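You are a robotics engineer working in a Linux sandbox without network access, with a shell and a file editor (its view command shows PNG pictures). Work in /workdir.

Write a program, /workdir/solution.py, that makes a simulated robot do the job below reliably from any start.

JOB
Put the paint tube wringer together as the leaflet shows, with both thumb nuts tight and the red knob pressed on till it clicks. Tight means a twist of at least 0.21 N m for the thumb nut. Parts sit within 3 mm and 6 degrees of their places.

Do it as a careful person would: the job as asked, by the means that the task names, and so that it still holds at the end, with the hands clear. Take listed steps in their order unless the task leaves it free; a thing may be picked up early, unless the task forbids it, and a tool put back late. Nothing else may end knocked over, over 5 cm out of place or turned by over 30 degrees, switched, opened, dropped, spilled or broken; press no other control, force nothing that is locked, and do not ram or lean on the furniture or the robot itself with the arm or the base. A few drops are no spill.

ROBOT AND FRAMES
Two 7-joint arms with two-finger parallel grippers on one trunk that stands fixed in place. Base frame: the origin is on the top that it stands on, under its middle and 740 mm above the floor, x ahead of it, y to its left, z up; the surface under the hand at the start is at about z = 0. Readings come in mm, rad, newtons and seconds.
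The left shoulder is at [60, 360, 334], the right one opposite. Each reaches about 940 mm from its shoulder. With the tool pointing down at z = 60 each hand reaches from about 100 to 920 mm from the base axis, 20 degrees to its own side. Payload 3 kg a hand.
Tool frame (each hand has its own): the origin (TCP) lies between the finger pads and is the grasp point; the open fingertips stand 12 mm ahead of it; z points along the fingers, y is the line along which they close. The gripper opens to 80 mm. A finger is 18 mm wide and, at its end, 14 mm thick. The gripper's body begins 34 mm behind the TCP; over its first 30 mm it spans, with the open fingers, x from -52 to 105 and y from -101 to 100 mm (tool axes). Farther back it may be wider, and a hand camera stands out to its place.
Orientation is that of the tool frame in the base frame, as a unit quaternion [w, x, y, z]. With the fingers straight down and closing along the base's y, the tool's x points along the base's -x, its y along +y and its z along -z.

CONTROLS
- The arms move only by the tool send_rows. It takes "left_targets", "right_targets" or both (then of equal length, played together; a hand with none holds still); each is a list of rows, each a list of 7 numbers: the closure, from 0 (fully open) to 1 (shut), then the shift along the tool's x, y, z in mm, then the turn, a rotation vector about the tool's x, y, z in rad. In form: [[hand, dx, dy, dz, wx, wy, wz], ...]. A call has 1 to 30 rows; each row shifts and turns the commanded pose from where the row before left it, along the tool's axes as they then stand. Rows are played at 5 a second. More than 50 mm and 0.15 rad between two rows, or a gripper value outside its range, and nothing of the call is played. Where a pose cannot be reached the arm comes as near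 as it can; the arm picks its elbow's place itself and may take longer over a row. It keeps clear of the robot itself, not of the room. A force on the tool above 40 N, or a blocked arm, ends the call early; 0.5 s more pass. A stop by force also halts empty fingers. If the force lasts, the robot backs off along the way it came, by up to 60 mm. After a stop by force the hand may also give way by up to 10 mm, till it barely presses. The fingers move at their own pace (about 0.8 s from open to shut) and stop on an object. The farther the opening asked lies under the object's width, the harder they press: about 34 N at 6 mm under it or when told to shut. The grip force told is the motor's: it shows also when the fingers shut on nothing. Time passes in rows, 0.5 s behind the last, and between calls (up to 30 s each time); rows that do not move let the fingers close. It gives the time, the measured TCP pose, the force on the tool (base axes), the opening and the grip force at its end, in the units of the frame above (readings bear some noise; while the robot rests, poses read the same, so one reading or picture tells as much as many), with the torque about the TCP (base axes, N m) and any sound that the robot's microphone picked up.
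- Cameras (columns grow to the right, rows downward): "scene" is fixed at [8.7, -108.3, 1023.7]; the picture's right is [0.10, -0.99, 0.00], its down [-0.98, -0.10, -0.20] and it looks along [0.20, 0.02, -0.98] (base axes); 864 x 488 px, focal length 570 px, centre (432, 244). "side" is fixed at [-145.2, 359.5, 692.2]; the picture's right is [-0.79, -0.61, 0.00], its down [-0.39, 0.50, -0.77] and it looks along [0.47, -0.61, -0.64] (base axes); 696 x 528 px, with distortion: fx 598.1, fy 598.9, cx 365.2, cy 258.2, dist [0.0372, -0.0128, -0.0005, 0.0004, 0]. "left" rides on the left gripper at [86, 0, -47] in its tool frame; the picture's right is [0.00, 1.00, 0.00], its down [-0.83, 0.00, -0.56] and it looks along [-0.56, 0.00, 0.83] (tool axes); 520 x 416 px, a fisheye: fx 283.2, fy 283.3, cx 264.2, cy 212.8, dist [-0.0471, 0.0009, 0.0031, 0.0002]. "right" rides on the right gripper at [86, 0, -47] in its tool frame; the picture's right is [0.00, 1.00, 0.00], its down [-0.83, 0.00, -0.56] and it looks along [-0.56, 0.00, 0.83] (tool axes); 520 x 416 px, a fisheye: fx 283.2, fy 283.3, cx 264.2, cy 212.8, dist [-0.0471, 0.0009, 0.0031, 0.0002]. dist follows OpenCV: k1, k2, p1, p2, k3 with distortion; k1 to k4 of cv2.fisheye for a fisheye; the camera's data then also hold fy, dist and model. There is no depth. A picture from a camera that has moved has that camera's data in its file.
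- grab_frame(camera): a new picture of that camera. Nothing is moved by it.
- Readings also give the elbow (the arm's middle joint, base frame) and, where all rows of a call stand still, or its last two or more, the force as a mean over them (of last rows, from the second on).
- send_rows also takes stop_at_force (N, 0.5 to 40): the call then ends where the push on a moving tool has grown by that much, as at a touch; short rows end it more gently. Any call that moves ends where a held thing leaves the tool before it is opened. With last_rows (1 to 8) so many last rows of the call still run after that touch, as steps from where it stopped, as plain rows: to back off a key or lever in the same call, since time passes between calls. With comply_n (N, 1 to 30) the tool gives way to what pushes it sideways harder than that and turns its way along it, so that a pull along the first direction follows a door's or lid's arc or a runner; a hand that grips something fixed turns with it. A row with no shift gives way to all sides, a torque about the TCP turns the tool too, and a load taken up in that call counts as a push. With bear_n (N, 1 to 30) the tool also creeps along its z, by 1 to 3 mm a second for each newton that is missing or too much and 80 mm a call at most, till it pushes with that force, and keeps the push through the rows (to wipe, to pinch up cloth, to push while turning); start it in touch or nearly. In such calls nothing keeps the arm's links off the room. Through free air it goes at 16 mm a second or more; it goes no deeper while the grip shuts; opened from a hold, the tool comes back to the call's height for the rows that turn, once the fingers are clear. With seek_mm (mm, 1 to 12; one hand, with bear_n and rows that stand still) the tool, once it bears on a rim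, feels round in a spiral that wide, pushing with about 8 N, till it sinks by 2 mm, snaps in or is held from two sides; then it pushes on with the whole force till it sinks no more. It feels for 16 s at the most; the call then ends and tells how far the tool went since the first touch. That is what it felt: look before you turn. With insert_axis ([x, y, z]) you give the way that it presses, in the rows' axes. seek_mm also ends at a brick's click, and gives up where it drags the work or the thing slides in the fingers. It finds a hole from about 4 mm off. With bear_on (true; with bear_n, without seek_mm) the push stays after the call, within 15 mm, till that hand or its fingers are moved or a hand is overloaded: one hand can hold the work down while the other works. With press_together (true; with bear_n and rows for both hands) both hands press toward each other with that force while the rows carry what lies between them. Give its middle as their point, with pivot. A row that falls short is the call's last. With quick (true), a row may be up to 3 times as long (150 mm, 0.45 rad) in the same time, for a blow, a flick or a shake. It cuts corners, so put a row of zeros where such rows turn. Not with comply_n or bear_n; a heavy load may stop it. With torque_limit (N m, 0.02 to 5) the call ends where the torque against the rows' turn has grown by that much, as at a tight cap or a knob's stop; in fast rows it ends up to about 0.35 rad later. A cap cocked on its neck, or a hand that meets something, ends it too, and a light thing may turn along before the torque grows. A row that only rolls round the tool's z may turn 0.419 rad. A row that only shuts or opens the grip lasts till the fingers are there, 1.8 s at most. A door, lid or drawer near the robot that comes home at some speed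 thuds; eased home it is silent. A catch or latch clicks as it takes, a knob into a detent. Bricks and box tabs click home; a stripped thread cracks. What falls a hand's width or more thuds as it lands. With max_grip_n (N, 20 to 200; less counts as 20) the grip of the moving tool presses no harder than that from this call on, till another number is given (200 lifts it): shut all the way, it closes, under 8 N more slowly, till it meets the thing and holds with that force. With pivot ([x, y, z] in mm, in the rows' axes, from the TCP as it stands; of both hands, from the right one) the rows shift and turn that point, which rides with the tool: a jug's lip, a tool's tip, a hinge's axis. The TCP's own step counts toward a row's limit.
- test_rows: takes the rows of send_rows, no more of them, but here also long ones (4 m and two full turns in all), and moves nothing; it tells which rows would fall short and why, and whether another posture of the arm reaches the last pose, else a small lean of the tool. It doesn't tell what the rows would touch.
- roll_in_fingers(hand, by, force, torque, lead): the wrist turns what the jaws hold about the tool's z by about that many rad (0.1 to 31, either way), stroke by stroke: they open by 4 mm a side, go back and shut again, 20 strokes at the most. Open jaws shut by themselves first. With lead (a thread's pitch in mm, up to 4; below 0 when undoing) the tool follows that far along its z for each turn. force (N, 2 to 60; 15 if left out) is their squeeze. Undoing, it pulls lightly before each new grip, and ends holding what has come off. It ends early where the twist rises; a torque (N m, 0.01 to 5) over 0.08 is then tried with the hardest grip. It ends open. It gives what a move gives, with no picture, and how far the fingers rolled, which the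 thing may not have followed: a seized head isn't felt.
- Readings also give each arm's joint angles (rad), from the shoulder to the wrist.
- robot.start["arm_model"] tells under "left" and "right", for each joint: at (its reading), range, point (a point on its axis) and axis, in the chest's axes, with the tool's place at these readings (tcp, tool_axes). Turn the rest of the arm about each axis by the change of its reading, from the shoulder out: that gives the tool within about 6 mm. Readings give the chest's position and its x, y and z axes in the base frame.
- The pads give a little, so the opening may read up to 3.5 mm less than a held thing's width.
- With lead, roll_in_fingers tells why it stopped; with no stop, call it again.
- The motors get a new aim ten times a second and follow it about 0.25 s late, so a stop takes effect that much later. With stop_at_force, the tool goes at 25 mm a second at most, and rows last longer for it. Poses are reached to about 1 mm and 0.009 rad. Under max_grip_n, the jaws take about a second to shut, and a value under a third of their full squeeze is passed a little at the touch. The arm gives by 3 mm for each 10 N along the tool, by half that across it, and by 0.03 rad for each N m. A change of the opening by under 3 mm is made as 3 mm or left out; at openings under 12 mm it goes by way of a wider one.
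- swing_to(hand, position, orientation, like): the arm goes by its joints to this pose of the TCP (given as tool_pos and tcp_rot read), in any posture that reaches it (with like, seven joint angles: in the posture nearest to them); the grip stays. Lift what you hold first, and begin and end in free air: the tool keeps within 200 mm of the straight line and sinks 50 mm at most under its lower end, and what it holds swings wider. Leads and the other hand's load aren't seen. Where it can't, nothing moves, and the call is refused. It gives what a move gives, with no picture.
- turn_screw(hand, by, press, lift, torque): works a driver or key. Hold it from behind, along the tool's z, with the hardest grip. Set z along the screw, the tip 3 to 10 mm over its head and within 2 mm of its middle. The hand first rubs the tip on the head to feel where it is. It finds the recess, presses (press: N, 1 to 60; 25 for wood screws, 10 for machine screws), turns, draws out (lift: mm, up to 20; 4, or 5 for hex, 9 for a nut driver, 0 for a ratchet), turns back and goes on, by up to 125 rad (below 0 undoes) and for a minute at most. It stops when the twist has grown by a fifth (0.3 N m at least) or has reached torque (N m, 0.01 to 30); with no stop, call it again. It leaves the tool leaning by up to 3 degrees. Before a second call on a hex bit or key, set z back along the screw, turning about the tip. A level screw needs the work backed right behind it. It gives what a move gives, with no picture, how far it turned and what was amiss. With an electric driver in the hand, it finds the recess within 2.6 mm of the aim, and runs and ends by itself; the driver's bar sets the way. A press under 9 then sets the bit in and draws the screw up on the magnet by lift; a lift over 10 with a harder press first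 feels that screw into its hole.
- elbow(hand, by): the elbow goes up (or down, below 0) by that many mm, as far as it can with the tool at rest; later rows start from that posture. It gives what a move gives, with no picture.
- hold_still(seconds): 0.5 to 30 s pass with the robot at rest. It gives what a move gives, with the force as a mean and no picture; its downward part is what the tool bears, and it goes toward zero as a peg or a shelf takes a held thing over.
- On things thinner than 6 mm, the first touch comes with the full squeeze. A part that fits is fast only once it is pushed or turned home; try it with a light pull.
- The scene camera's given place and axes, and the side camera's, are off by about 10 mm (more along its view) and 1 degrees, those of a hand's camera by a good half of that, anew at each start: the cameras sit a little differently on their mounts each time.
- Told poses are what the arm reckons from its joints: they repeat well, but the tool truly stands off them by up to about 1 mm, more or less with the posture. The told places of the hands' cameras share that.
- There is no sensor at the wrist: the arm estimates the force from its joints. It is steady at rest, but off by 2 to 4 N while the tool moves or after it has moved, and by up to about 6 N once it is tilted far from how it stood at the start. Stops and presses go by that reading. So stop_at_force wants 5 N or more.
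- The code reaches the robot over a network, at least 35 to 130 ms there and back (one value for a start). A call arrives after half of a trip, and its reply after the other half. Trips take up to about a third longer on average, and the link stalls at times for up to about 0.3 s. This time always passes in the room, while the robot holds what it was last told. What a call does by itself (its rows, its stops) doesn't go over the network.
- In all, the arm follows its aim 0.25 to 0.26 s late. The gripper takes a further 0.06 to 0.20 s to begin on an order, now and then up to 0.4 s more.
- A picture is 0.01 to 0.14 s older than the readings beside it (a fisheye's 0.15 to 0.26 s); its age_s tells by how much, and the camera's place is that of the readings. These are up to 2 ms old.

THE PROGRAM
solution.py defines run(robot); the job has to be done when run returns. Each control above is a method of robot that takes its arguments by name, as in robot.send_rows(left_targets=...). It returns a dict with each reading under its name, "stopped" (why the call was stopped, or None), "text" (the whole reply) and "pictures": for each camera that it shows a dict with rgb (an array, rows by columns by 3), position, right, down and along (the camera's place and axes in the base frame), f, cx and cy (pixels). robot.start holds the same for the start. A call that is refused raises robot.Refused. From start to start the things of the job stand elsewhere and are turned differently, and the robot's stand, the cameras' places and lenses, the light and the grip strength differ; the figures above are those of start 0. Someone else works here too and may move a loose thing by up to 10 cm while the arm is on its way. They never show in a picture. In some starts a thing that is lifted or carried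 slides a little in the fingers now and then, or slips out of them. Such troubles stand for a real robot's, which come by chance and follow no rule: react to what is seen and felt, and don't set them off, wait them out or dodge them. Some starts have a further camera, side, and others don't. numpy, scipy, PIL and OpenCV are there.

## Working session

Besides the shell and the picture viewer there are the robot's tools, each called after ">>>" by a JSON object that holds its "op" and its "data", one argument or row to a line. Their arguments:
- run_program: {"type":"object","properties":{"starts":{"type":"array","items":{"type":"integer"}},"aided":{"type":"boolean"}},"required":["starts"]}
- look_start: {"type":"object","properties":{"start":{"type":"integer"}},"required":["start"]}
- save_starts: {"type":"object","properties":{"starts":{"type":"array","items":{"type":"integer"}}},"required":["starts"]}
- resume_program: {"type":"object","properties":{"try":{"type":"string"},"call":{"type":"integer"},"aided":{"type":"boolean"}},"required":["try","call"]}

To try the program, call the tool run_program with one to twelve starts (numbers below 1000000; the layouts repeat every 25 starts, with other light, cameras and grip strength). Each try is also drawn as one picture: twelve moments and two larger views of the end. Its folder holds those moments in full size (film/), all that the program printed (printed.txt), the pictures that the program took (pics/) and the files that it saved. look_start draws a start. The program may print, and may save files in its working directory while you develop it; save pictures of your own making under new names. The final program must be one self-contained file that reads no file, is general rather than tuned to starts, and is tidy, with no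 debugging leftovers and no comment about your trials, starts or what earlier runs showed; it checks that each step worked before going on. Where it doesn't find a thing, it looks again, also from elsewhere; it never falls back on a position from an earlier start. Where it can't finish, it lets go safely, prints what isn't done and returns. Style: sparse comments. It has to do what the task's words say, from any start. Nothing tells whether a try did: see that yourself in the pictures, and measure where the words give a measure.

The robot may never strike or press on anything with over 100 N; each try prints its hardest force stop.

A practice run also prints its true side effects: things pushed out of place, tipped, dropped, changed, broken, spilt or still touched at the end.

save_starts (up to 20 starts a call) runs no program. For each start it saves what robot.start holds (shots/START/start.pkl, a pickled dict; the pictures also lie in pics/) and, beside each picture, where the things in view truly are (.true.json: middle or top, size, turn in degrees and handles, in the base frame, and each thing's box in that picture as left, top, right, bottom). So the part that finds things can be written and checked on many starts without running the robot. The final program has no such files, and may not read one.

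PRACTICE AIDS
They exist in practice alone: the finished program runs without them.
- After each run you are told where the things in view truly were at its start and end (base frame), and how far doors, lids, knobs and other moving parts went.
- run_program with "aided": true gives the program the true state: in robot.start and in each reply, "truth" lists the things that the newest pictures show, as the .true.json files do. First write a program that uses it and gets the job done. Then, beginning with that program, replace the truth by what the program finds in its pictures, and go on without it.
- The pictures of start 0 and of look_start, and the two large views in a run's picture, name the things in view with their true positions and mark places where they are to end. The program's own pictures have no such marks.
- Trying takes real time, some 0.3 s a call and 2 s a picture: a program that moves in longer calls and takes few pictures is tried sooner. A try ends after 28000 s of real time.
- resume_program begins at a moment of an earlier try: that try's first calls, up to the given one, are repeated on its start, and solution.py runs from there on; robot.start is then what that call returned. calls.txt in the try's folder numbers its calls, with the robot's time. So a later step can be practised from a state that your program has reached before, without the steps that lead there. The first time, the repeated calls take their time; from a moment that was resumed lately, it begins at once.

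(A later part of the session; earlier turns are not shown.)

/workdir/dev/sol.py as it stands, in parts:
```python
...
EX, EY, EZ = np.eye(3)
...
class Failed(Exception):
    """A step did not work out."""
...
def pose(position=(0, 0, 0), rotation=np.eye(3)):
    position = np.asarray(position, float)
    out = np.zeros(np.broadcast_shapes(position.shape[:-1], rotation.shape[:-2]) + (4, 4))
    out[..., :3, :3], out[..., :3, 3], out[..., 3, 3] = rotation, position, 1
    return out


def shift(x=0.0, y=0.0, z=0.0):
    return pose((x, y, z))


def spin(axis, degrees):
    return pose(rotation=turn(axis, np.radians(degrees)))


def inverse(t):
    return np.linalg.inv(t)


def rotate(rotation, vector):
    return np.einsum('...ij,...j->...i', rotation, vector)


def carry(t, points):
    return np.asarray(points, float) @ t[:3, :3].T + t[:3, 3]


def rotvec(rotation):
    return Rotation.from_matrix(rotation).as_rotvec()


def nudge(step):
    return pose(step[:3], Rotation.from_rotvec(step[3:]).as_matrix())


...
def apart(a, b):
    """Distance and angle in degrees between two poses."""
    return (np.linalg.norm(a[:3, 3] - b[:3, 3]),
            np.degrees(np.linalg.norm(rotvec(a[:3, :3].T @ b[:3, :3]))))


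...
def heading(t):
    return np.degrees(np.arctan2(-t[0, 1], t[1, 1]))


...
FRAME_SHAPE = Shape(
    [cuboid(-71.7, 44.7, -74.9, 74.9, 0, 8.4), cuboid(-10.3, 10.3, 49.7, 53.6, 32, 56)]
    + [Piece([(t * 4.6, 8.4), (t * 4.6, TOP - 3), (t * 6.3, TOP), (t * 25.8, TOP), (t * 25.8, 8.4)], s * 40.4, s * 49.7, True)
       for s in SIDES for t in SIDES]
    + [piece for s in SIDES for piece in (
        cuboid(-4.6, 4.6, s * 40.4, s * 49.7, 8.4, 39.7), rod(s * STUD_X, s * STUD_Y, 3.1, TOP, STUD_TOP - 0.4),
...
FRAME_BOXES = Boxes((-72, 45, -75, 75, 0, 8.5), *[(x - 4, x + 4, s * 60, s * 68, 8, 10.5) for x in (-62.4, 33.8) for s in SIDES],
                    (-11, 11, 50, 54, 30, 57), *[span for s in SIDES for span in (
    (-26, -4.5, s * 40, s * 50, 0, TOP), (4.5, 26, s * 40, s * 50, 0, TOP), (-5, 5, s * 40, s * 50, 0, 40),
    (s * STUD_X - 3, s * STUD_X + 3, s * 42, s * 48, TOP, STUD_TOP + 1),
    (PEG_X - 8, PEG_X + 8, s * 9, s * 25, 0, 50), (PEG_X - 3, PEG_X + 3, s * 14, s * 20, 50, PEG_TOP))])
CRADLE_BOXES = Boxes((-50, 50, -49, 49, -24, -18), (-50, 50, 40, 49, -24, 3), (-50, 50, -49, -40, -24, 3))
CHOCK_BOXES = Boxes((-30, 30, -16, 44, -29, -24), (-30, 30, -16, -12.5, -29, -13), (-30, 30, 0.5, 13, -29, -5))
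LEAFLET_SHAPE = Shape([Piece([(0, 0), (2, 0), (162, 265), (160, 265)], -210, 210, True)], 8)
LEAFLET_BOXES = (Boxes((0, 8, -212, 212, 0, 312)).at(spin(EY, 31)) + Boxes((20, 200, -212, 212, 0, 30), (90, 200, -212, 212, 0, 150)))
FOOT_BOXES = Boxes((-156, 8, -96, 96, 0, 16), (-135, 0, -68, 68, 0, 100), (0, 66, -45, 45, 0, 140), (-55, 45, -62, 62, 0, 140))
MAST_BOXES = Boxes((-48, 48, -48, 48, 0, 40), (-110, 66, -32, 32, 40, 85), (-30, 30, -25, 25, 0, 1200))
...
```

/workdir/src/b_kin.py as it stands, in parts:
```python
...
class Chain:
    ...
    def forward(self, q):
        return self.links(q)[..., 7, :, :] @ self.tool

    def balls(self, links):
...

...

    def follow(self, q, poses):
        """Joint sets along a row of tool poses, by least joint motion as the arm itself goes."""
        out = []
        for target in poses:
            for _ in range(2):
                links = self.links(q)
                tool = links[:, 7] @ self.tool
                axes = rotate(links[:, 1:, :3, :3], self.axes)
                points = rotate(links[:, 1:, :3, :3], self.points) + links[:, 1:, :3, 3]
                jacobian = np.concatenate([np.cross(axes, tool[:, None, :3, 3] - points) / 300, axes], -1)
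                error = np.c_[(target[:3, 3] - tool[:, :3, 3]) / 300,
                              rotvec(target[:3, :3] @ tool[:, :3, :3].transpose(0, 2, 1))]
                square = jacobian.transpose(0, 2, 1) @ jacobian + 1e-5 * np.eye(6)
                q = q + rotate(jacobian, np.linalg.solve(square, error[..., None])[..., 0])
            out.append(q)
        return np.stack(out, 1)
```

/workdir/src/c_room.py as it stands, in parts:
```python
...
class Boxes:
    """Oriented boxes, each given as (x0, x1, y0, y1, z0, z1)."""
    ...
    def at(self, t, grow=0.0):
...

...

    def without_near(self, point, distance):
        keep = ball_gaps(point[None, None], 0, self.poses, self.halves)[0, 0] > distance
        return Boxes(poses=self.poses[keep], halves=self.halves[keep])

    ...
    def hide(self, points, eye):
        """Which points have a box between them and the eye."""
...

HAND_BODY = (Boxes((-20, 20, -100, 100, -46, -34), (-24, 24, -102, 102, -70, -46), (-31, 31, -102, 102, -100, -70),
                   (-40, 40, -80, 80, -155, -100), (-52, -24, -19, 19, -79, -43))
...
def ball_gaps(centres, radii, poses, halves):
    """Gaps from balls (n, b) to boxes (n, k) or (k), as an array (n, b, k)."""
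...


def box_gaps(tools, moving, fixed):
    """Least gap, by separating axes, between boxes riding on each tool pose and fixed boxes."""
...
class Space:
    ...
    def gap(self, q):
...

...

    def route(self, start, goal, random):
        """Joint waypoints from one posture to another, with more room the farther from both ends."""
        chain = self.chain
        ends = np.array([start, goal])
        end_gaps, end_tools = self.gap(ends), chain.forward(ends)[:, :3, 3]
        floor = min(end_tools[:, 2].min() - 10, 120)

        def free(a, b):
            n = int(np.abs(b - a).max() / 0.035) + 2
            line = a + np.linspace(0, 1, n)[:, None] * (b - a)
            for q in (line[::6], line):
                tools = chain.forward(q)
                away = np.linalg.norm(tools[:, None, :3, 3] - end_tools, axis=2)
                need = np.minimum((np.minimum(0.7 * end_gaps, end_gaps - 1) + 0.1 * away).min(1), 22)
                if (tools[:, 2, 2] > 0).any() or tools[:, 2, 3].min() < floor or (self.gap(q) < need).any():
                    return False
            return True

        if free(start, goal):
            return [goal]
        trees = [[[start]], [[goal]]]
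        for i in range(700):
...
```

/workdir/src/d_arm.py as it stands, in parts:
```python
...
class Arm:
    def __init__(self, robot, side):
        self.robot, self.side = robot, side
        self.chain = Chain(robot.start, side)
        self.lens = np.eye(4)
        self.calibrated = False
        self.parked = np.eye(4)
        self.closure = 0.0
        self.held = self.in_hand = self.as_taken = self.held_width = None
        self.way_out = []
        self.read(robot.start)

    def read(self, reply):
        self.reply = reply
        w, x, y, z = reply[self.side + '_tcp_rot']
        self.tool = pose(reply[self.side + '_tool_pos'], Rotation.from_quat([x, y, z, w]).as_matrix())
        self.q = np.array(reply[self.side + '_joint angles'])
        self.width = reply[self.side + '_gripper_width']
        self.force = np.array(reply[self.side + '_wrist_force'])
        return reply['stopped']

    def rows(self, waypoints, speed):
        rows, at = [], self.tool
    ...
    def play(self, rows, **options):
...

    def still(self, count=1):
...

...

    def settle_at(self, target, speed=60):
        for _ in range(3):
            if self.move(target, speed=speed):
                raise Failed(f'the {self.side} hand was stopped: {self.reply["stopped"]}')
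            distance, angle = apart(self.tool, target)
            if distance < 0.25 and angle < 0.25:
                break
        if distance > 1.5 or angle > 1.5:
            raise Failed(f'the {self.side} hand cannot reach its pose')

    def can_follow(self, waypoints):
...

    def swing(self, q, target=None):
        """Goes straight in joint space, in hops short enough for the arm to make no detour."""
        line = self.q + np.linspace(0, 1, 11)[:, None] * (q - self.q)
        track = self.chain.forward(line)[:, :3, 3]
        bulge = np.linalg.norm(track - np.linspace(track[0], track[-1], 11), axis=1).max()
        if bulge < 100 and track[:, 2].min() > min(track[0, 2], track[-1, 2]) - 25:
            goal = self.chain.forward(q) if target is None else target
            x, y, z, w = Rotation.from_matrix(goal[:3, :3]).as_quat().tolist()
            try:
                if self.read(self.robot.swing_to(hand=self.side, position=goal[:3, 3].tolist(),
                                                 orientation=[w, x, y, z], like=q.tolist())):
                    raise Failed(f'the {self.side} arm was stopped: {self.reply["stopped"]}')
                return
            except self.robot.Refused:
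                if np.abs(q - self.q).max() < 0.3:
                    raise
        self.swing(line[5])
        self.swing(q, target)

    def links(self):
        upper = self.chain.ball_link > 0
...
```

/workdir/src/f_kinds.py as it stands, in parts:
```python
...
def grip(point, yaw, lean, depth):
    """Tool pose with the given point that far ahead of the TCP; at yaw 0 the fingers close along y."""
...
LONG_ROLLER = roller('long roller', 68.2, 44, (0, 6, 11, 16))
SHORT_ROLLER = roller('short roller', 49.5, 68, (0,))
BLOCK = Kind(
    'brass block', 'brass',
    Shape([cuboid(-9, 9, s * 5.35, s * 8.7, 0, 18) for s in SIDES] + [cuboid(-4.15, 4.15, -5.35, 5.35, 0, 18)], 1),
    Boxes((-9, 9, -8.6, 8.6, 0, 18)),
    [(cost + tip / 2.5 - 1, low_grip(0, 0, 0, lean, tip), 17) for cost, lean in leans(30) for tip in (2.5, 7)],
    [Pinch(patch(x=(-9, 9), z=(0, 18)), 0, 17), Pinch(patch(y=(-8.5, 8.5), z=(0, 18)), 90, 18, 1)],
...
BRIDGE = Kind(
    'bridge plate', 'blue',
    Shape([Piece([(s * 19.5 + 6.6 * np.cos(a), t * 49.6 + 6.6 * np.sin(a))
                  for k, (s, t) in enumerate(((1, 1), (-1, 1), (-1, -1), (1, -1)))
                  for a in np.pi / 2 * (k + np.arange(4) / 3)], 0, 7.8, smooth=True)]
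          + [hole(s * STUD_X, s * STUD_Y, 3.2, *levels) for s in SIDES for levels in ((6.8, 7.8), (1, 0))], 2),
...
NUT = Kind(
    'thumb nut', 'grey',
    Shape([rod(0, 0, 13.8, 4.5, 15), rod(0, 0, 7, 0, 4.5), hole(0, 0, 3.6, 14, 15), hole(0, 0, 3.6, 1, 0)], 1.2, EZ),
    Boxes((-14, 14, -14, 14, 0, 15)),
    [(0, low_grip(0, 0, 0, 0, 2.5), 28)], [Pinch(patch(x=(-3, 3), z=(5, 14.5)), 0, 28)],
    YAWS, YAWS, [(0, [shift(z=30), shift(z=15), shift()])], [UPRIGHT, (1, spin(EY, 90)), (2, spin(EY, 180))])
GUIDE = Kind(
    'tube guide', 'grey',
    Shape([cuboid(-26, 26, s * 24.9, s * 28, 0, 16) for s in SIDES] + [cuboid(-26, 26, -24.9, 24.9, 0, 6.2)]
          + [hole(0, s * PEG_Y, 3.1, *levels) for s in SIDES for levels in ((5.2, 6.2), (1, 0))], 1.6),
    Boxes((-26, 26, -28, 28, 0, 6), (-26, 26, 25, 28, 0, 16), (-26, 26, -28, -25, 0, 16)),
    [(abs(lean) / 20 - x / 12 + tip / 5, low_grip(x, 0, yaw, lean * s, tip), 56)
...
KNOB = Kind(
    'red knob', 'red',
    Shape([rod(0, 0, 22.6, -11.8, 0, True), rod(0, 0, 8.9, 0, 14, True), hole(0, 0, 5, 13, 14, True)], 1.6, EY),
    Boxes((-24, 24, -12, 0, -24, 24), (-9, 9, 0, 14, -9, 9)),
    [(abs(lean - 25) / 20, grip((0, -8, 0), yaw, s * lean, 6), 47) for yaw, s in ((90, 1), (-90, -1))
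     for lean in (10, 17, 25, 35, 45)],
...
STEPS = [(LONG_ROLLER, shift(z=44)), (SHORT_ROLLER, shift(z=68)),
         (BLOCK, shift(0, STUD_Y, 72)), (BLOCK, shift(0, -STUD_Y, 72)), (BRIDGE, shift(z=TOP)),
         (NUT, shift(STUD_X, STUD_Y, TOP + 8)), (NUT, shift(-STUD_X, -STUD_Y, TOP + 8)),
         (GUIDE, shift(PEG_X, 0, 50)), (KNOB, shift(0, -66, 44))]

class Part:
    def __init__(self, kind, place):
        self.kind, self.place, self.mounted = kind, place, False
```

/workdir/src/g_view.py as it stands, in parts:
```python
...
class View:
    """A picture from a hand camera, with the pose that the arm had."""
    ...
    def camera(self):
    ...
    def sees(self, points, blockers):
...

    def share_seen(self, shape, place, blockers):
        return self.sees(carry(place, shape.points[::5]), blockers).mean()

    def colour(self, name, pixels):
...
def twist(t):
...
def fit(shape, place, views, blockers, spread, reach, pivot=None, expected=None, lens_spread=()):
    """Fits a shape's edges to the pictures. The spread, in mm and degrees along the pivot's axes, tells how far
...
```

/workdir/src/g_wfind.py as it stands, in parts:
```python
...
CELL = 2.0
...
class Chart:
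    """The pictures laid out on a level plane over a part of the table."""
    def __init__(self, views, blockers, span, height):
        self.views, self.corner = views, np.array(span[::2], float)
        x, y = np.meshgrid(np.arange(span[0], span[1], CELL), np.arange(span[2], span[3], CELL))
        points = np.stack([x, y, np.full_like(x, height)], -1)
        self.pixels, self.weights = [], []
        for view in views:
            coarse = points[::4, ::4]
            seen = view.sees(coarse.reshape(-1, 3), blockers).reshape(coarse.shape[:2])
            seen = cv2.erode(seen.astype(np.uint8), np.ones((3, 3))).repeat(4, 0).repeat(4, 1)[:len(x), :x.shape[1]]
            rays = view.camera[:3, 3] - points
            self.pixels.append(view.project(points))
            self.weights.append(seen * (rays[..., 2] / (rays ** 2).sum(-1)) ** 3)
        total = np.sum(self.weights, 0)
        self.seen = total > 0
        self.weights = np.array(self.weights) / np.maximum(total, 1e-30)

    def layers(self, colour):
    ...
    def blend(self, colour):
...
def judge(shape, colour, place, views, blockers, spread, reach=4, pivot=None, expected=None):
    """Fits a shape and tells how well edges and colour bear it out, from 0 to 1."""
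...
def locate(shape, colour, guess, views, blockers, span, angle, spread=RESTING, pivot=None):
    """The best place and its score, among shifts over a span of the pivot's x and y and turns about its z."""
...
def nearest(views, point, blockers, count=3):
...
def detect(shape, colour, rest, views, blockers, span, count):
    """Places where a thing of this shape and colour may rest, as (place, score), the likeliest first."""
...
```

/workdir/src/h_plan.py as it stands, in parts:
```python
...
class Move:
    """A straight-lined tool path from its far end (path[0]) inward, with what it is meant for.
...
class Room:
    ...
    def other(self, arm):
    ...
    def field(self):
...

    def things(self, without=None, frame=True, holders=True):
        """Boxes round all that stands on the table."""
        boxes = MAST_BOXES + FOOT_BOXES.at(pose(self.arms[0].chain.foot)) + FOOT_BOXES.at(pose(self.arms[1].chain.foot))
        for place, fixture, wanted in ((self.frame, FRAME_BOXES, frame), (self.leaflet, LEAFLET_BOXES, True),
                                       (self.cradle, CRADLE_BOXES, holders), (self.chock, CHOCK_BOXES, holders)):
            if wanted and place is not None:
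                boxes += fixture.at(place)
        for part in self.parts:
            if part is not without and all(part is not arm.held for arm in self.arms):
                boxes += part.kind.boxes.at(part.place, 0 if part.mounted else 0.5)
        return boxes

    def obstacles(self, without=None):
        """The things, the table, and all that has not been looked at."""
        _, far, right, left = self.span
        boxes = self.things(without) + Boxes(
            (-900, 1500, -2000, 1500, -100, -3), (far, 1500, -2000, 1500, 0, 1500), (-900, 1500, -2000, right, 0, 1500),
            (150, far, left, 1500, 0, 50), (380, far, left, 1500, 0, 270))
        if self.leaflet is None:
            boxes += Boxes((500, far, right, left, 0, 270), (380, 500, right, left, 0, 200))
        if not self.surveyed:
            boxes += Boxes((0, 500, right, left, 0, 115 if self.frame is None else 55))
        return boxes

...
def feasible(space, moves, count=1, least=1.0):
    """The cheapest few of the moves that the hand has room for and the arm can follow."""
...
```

```bash
cd /workdir; python - <<'E'
def sub(p,a,b):
    s=open(p).read(); assert s.count(a)==1,(p,a,s.count(a)); open(p,'w').write(s.replace(a,b))
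s=open('src/b_kin.py').read(); i=s.index('    def follow(')
open('src/b_kin.py','w').write(s[:i]+'''    def approach(self, q, positions, rotation=None):
        """One step of least joint motion toward tool positions, and toward a rotation if one is given."""
        links = self.links(q)
        tool = links[:, 7] @ self.tool
        axes = rotate(links[:, 1:, :3, :3], self.axes)
        points = rotate(links[:, 1:, :3, :3], self.points) + links[:, 1:, :3, 3]
        jacobian, error = np.cross(axes, tool[:, None, :3, 3] - points) / 300, (positions - tool[:, :3, 3]) / 300
        if rotation is not None:
            jacobian = np.concatenate([jacobian, axes], -1)
            error = np.c_[error, rotvec(rotation @ tool[:, :3, :3].transpose(0, 2, 1))]
        square = jacobian.transpose(0, 2, 1) @ jacobian + 1e-5 * np.eye(error.shape[1])
        return q + rotate(jacobian, np.linalg.solve(square, error[..., None])[..., 0])

    def follow(self, q, poses):
        """Joint sets along a row of tool poses, as the arm itself goes."""
        out = []
        for target in poses:
            for _ in range(2):
                q = self.approach(q, target[:3, 3], target[:3, :3])
            out.append(q)
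        return np.stack(out, 1)

    def arc(self, start, goal, height, bow):
        """Joint waypoints near the straight line in joint space that carry the tool along at about a height."""
        fractions = np.array([[0.15], [0.38], [0.62], [0.85]])
        q, ends = start + fractions * (goal - start), self.forward(np.array([start, goal]))[:, :3, 3]
        points = ends[0] + (1.2 * fractions - 0.1) * (ends[1] - ends[0])
        points[:, 2] = np.maximum(points[:, 2], height)
        outward = (points - self.foot) * [1, 1, 0]
        points += bow * np.sin(np.pi * fractions) * outward / np.linalg.norm(outward, axis=1)[:, None]
        for _ in range(8):
            q = np.clip(q + np.clip(self.approach(q, points) - q, -0.2, 0.2), self.low + 0.04, self.high - 0.04)
        return [*q, goal]


''')
sub('src/c_room.py','''        floor = min(end_tools[:, 2].min() - 10, 120)
''','''        low = np.minimum(end_tools.min(0) - 10, (-20, -np.inf, 120))
        high = np.maximum(end_tools.max(0) + 10, (np.inf, np.inf, 620))
''')
sub('src/c_room.py','''                if (tools[:, 2, 2] > 0).any() or tools[:, 2, 3].min() < floor or (self.gap(q) < need).any():
                    return False
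            return True

        if free(start, goal):
            return [goal]
''','''                if ((tools[:, 2, 2] > 0).any() or (tools[:, :3, 3] < low).any() or (tools[:, :3, 3] > high).any()
                        or (self.gap(q) < need).any()):
                    return False
            return True

        line = chain.forward(np.linspace(start, goal, 11))[:, :3, 3]
        tame = np.linalg.norm(line - np.linspace(*end_tools, 11), axis=1).max() < (45 if loaded else 150)
        if tame and free(start, goal):
            return [goal]
        for height, bow in sorted(product((100, 150, 200, 270), (0, 70, 140)), key=sum):
            path = chain.arc(start, goal, height, bow)
            if all(free(a, b) for a, b in zip([start] + path, path)):
                return path
        if free(start, goal):
            return [goal]
''')
sub('src/c_room.py','def route(self, start, goal, random):','def route(self, start, goal, loaded, random):')
sub('src/d_arm.py','''        """Goes straight in joint space, in hops short enough for the arm to make no detour."""
        line = self.q + np.linspace(0, 1, 11)[:, None] * (q - self.q)
        track = self.chain.forward(line)[:, :3, 3]
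''','''        """Goes straight in joint space, in hops short enough for the arm to make no detour. Tells if it got there."""
        chain, line = self.chain, np.linspace(self.q, q, 11)
        track = chain.forward(line)[:, :3, 3]
''')
sub('src/d_arm.py','goal = self.chain.forward(q) if','goal = chain.forward(q) if')
sub('src/d_arm.py','''                return
            except self.robot.Refused:
                if np.abs(q - self.q).max() < 0.3:
                    raise
        self.swing(line[5])
        self.swing(q, target)
''','''                reached, wanted = chain.balls(chain.links(np.array([self.q, q])))
                return np.linalg.norm(reached - wanted, axis=1).max() < 60
            except self.robot.Refused:
                if np.abs(q - self.q).max() < 0.3:
                    return False
        return self.swing(line[5]) and self.swing(q, target)
''')
sub('src/d_arm.py','''        for _ in range(3):
            if self.move(target, speed=speed):
                raise Failed(f'the {self.side} hand was stopped: {self.reply["stopped"]}')
            distance, angle = apart(self.tool, target)
            if distance < 0.25 and angle < 0.25:
                break
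        if distance > 1.5 or angle > 1.5:''','''        for attempt in range(5):
            if self.move(target, speed=speed):
                raise Failed(f'the {self.side} hand was stopped: {self.reply["stopped"]}')
            if max(apart(self.tool, target)) < tolerance + 0.1 * attempt:
                return
        if max(apart(self.tool, target)) > 2:''')
sub('src/d_arm.py','def settle_at(self, target, speed=60):','def settle_at(self, target, speed, tolerance):')
sub('src/d_arm.py','''        return reply['stopped']

    def rows''','''        self.clicked |= any(sound in str(reply.get('heard')) for sound in ('click', 'snap'))
        return reply['stopped']

    def rows''')
sub('src/d_arm.py','''        self.way_out = []
''','''        self.way_out = []
        self.clicked = False
''')
sub('src/d_arm.py','''    def swing(''','''    def press(self, way, force, seek):
        self.play(self.still(10), bear_n=force, seek_mm=seek, insert_axis=(way @ self.tool[:3, :3]).tolist())

    def roll(self, **options):
        """Turns what is between the fingers clockwise, and tells whether the torque asked for was reached."""
        stopped = self.read(self.robot.roll_in_fingers(hand=self.side, **options))
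        self.closure = 1 - self.width / 80
        print('  roll:', options, self.tool[2, 3], self.reply.get('fingers rolled'), stopped)  # dbg
        return 'torque asked for' in str(stopped)

    def swing(''')
sub('src/h_plan.py','''(-900, 1500, -2000, 1500, -100, -3), (far''','''(-900, 1500, -2000, 1500, -100, -3), (-900, -200, -2000, 1500, 0, 1500), (far''')
sub('src/f_kinds.py','shift(0, -66, 44)','shift(0, -67, 44)')
sub('src/f_kinds.py','''        self.kind, self.place, self.mounted = kind, place, False
''','''        self.kind, self.place, self.mounted, self.shifts = kind, place, False, 0

    @property
    def middle(self):
        return carry(self.place, self.kind.shape.middle)
''')
E
cat > src/i_survey.py <<'E'
# ---------------------------------------------------------------- getting about and looking round

LENS_SPREAD = [4, 4, 6, 0.6, 0.6, 0.6]
SWEEP = [(-50, 300, -90), (0, 300, -90), (50, 300, -90), (50, 300, 90), (0, 300, 90), (-50, 300, 90)]
SEARCH_ORDER = (LONG_ROLLER, SHORT_ROLLER, KNOB, BRIDGE, GUIDE, BLOCK, NUT)
FAINT, LIKELY, SURE, CERTAIN = 0.3, 0.45, 0.55, 0.66


class Scout:
    def __init__(self, robot):
        self.robot = robot
        self.right, self.left = Arm(robot, 'right'), Arm(robot, 'left')
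        self.room = Room([self.right, self.left])
        self.random = np.random.default_rng(0)
        self.tumbled = set()
        self.focus = self.right.tool[:3, 3]

    def pause(self):
        reply = self.robot.hold_still(seconds=0.5)
        for arm in self.room.arms:
            arm.read(reply)

    def look(self, arm):
        self.pause()
        return View(self.robot.grab_frame(camera=arm.side)['pictures'][arm.side], arm, self.room.other(arm))

    def travel(self, arm, moves):
        """Takes the arm to the start of one of the moves, in a posture from which it can go through with it."""
        space = self.room.space(arm)
        for move in moves[:4]:
            tried = []
            for q in move.postures:
                if len(tried) == 3 or any(np.abs(q - other).max() < 0.5 for other in tried):
                    continue
                tried.append(q)
                route = space.route(arm.q, q, arm.held is not None, self.random)
                if (route is not None and all(arm.swing(waypoint) for waypoint in route[:-1]) and arm.swing(q, move.path[0])
                        and (len(move.path) == 1 or arm.can_follow(move.path[1:]))):
                    return move
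                print('  [no way]', route is None, end=' ')  # dbg
        raise Failed(f'the {arm.side} arm found no way')

    def go_to_any(self, arm, choices):
        self.travel(arm, feasible(self.room.space(arm), [Move(cost, [tool], arm.q) for cost, tool in choices], 3, 8))

    def view_of(self, arm, point, yaw, distance, blockers):
        """Goes to see a point from above, with the hand turned by about this yaw."""
        blockers = blockers + arm.links().without_near(arm.tool[:3, 3], 250)
        choices = []
        for turned, lean, further in product(range(-180, 180, 30), (0, 20, -20, 40), (0, 50)):
            tool = grip(point, yaw + turned, lean, distance + further)
            if not blockers.hide(point[None], carry(tool, CAMERA_AT))[0]:
                choices.append((abs(lean) / 15 + further / 25 + abs(turned) / 15, tool))
        self.go_to_any(arm, choices)
        return self.look(arm)

    def views_of(self, arm, point, yaws, distance=130, blockers=None):
        views, blockers = [], blockers or self.room.things().without_near(point, 8)
        for yaw in yaws:
            with contextlib.suppress(Failed):
                views.append(self.view_of(arm, point, yaw, distance, blockers))
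        return views

    def park(self, arm):
        side = 1 if arm is self.left else -1
        if apart(arm.tool, arm.parked)[0] > 5:
            self.go_to_any(arm, [(abs(bearing - 40) / 20 + abs(yaw) / 90, pose(arm.chain.foot) @ spin(EZ, side * bearing)
                                  @ grip((330, 0, 420), yaw, 0, 0)) for bearing in (40, 20, 0) for yaw in (0, 45, -45)])
            arm.parked = arm.tool

    def sweep(self, stations):
        views = []
        for bearing, radius, yaw in stations:
            with contextlib.suppress(Failed):
                self.go_to_any(self.right, [
                    (cost, pose(self.right.chain.foot) @ spin(EZ, bearing + offset) @ grip((radius, 0, height), yaw, -12, 0))
                    for cost, offset, height in ((0, 0, 305), (2, 0, 340), (4, -0.2 * bearing, 340))])
                views.append(self.look(self.right))
        return views

    def random_sweep(self):
        return self.sweep([(bearing + self.random.uniform(-12, 12), self.random.uniform(280, 400),
                            self.random.choice([-140, -90, -45, 0, 45, 90, 140])) for bearing in range(-75, 76, 30)])

    def survey(self):
        self.left.move(shift(z=max(0, 390 - self.left.tool[2, 3])) @ self.left.tool)
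        self.park(self.left)
        views = self.sweep(SWEEP)
        for tries_left in (2, 1, 0):
            try:
                self.find_table(views)
                self.find_leaflet(views)
                views += self.find_frame(views)
                break
            except Failed:
                if not tries_left:
                    raise
                views += self.random_sweep()
        self.find_table(views)
        self.find_leaflet(views)
        self.search(views)

    def find_table(self, views):
        chart = Chart(views, Boxes(), (-200, 900, -1200, self.room.span[3]), 0)
        bare = cv2.morphologyEx((chart.blend('table') > 0.7).astype(np.uint8), cv2.MORPH_OPEN, np.ones((15, 15)))
        xs, ys = (chart.corner[axis] + CELL * np.flatnonzero(bare.sum(axis) * CELL > 100) for axis in (0, 1))
        if not len(xs) or not len(ys):
            raise Failed('the table was not found')
        self.room.span = (xs[0], xs[-1] - 10, ys[0] + 10, self.room.span[3])

    def find_leaflet(self, views):
        """The leaflet stands on the table like a tent; its foot shows as a long straight end of the bare top."""
        room = self.room
        chart = Chart(views, Boxes(), (200, room.span[1] - 90, room.span[2], room.span[3] + 200), 0)
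        covered = chart.blend('grey') * ~chart.bare()
        strip = np.array([(0, -210), (40, -210), (40, 210), (0, 210)])
        found = [guess for guess in chart.search(covered, [strip], range(-30, 31, 2), 0.15, 3) if guess[1, 3] < room.span[3] - 100]
        if found:
            place, score = judge(LEAFLET_SHAPE, 'grey', found[0], views, Boxes(), (15, 30, 1, 0.3, 2, 5), 20)
            print('leaflet', round(score, 2), place[:2, 3].round(), round(heading(place)))  # dbg
            room.leaflet = place if score > 0.25 else None

    def find_frame(self, views):
        room = self.room
        chart = Chart(views, room.things(), room.field(), 8)
        plate = FRAME_SHAPE.solids[0].corners[:, :2] - FRAME_SHAPE.middle[:2]
        for guess in chart.search(chart.blend('blue'), [plate], range(-90, 90, 5), 0.3, 2):
            room.frame = guess @ shift(*-FRAME_SHAPE.middle[:2])
            with contextlib.suppress(Failed):
                return self.calibrate(self.right)
        room.frame = None
        raise Failed('the frame was not found')

    def calibrate(self, arm):
        """Fits the way the arm's camera sits on its mount, and with the first camera the frame's place."""
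        room, middle = self.room, shift(*FRAME_SHAPE.middle[:2])
        views = self.views_of(arm, carry(room.frame, FRAME_SHAPE.middle), (90, 0, -90, 180), blockers=room.fixtures())
        if len(views) < 2:
            raise Failed(f'the {arm.side} camera cannot get over the frame')
        blockers, results = room.things(frame=False), []
        for attempt in range(24):
            scatter = self.random.normal(size=8) * [3, 3, 5, 0, 0, 0, 4, 4] * (attempt > 0)
            turned = (0, 0, 180, 0, 90, -90)[attempt % 6] * (arm is self.right)
            arm.lens, place = nudge(scatter[:6]), room.frame @ middle @ shift(*scatter[6:]) @ spin(EZ, turned) @ inverse(middle)
            for reach in (20, 10, 6):
                place, share = fit(FRAME_SHAPE, place, views, blockers, (15, 15, 0.7, 0.3, 0.3, 20), reach, lens_spread=LENS_SPREAD)
            results.append((share, place, arm.lens))
            if share > 0.62:
                break
        share, place, arm.lens = max(results, key=lambda result: result[0])
        print(f'{arm.side} camera fitted, share {share:.2f}', attempt, twist(arm.lens).round(3), place[:3, 3].round(1), round(heading(place), 2))  # dbg
        if share < 0.45:
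            raise Failed(f'the {arm.side} camera does not make out the frame')
        arm.calibrated = True
        if arm is self.right:
            room.frame = place
        return views

    def missing(self):
        needed, known = [kind for kind, _ in STEPS], [part.kind for part in self.room.parts]
        return [kind for kind in SEARCH_ORDER for _ in range(needed.count(kind) - known.count(kind))]

    def refresh(self, views):
        """Brings the places of the loose parts up to date, and forgets those that are seen to be gone."""
        room = self.room
        for part in room.loose():
            kind, blockers = part.kind, room.things(part)
            near = [view for view in nearest(views, part.middle, blockers)
                    if np.linalg.norm(view.camera[:3, 3] - part.middle) < 330 and view.shows(kind.shape, part.place, blockers)]
            if near:
                place, score = locate(kind.shape, kind.colour, part.place, near, blockers, square(6), 8)
                if score > LIKELY and max(apart(place, part.place)) < 4:
                    self.note(part, place)
                else:
                    print('  gone:', kind.name, round(score, 2))  # dbg
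                    room.parts.remove(part)

    def search(self, views):
        """Finds the parts that are missing, looking on from elsewhere if need be."""
        self.room.surveyed, dismissed = False, []
        for lap in range(3):
            if lap and self.missing():
                views = views[-12:] + self.random_sweep()
            for kind in self.missing():
                self.find_part(kind, views, lap > 0 or kind in self.tumbled, dismissed)
        self.room.surveyed = True

    def find_part(self, kind, views, any_rest, dismissed):
        room = self.room
        rests = [kind.stocked] + [rest for _, rest in kind.rests if any_rest and rest is not kind.stocked]
        things, taken = room.things(), room.things(frame=False, holders=False)
        found = sorted((result for rest in rests for result in detect(kind.shape, kind.colour, rest, views, things, room.field(), 4)),
                       key=lambda result: -result[1])
        print(kind.name, [(round(float(score), 2), *place[:2, 3].round().tolist()) for place, score in found[:3]])  # dbg
        looks_left = 3
        for place, score in found:
            part = Part(kind, place)
            if score < FAINT or not looks_left:
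                return
            if (not len(taken.poses) == len(taken.without_near(part.middle * [1, 1, 0] + 3 * EZ, 6).poses)
                    or any(key == (kind, any_rest) and np.linalg.norm(part.middle - point) < 20 for key, point in dismissed)):
                continue
            dismissed.append(((kind, any_rest), part.middle))
            if score < CERTAIN or any_rest:
                place, score = self.examine(kind, part.middle, rests)
                looks_left -= 1
            if score > SURE and box_gaps(place[None], kind.boxes, room.things(holders=False))[0] > -4:
                room.parts.append(part)
                return self.note(part, place)

    def examine(self, kind, point, rests):
        """Looks closely from two sides to tell in which rest, and where exactly, a part lies."""
        room = self.room
        views, blockers = self.views_of(self.right, point, (50, -70), 100), room.things(holders=False)
        if np.abs(carry(inverse(room.frame), point)[:2] - FRAME_SHAPE.middle[:2]).max() < 80:
            rests = rests + [shift(z=8.4) @ rest for rest in rests]
        results = [locate(kind.shape, kind.colour, shift(*(point - carry(rest, kind.shape.middle))[:2]) @ rest,
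                          views, blockers, square(13), 180) for rest in rests if views]
        print('  examined', [round(float(score), 2) for _, score in results])  # dbg
        return max(results, key=lambda result: result[1], default=(None, 0))

    def note(self, part, place):
        room, height = self.room, place[2, 3]
        part.place = place
        level = shift(*place[:3, 3]) @ spin(EZ, heading(place))
        if part.kind is LONG_ROLLER and 22 < height < 27:
            room.cradle = level @ shift(-28)
        elif part.kind is SHORT_ROLLER and 22 < height < 27 and room.cradle is not None:
            room.cradle = level @ spin(EZ, 180 * (level[:3, 0] @ room.cradle[:3, 0] < 0)) @ shift(28)
        elif part.kind is KNOB and 26 < height < 32:
            room.chock = level


E
python - <<'E'
def sub(p,a,b):
    s=open(p).read(); assert s.count(a)==1,(p,a,s.count(a)); open(p,'w').write(s.replace(a,b))
sub('/workdir/src/i_survey.py',"(not len(taken.poses) == len(taken.without_near(part.middle * [1, 1, 0] + 3 * EZ, 6).poses)","(taken.distances(np.r_[part.middle[:2], 3]).min() < 6")
sub('/workdir/src/c_room.py','''    def without_near(self, point, distance):
        keep = ball_gaps(point[None, None], 0, self.poses, self.halves)[0, 0] > distance
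''','''    def distances(self, point):
        return ball_gaps(point[None, None], 0, self.poses, self.halves)[0, 0]

    def without_near(self, point, distance):
        keep = self.distances(point) > distance
''')
sub('/workdir/src/c_room.py','HAND_BODY = (','CAMERA_AT = (86, 0, -47)\nHAND_BODY = (')
sub('/workdir/src/h_plan.py','''    def things(self, without=None, frame=True, holders=True):
        """Boxes round all that stands on the table."""
        boxes = MAST_BOXES + FOOT_BOXES.at(pose(self.arms[0].chain.foot)) + FOOT_BOXES.at(pose(self.arms[1].chain.foot))
        for place, fixture, wanted in ((self.frame, FRAME_BOXES, frame), (self.leaflet, LEAFLET_BOXES, True),
                                       (self.cradle, CRADLE_BOXES, holders), (self.chock, CHOCK_BOXES, holders)):
''','''    def loose(self):
        return [part for part in self.parts if not part.mounted]

    def fixtures(self):
        boxes = MAST_BOXES + FOOT_BOXES.at(pose(self.arms[0].chain.foot)) + FOOT_BOXES.at(pose(self.arms[1].chain.foot))
        return boxes if self.leaflet is None else boxes + LEAFLET_BOXES.at(self.leaflet)

    def things(self, without=None, frame=True, holders=True):
        """Boxes round all that stands on the table."""
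        boxes = self.fixtures()
        for place, fixture, wanted in ((self.frame, FRAME_BOXES, frame), (self.cradle, CRADLE_BOXES, holders),
                                       (self.chock, CHOCK_BOXES, holders)):
''')
sub('/workdir/src/g_view.py','''    def share_seen(self, shape, place, blockers):
        return self.sees(carry(place, shape.points[::5]), blockers).mean()
''','''    def shows(self, shape, place, blockers):
        return self.sees(carry(place, shape.points[::5]), blockers).mean() > 0.4
''')
sub('/workdir/src/g_wfind.py','''        self.pixels, self.weights = [], []
''','''        self.pixels, self.weights = [], []
        if not views:
            raise Failed('no camera can get a view of the table')
''')
sub('/workdir/src/g_wfind.py','''        total = np.sum(self.weights, 0)
        self.seen = total > 0
        self.weights = np.array(self.weights) / np.maximum(total, 1e-30)
''','''        self.weights = np.array(self.weights) / np.maximum(np.sum(self.weights, 0), 1e-30)
''')
E
grep -n "\.seen\b" src/*.py
```

```text
(no output)
```

```bash
cd /workdir; ls; ls src dev runs | head -100; wc -l src/*.py; cat dev/build.sh dev/res.sh
```

```text
dev
out
pics
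runs
shots
solution.py
src
start0
dev:
__pycache__
build.sh
c1.py
cal.py
cam.py
f1.py
f2.py
fit0.py
fr.py
frame5.pkl
kin0.py
l.py
lay.py
list.py
p1.py
p2.py
p3.py
p4.py
p5.py
p6.py
r_log.py
r_m.py
r_p.py
r_probe.py
r_survey.py
r_t.py
res.sh
resume.txt
s.py
self.pkl
sol.py
t1.py
v0.py
v1.py
v2.py
v3.py
v4.py
v5.py
v6.py
v7.py
vv.py
w1.py
w2.py
w3.py
w4.py
x0.py

runs:
003_start0
004_start5
005_start5
006_start5
007_start5
008_start21
008_start7
009_start2
010_start2
011_start2
012_start2
013_start2
014_start2
015_start2
016_start2
017_start2
018_start20
019_start20
020_start20
021_start20
022_start20
023_start20
024_start20
025_start20
026_start20

src:
a_math.py
b_kin.py
c_room.py
d_arm.py
e_shapes.py
f_kinds.py
g_view.py
g_wfind.py
h_plan.py
i_survey.py
j_job.py
   85 src/a_math.py
  125 src/b_kin.py
  193 src/c_room.py
  112 src/d_arm.py
  105 src/e_shapes.py
  137 src/f_kinds.py
  154 src/g_view.py
  107 src/g_wfind.py
  181 src/h_plan.py
  233 src/i_survey.py
  263 src/j_job.py
 1695 total
#!/bin/bash
# usage: build.sh [extra.py]  -> solution.py ; always writes dev/sol.py
cd /workdir; cat src/*.py > dev/sol.py; cat dev/sol.py $1 > solution.py
#!/bin/bash
# res.sh TRY STEP CALL | res.sh (fresh)
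cd /workdir; if [ -n "$1" ]; then echo "$1 $2 $3" > dev/resume.txt; else rm -f dev/resume.txt; fi; dev/build.sh dev/r_log.py
```

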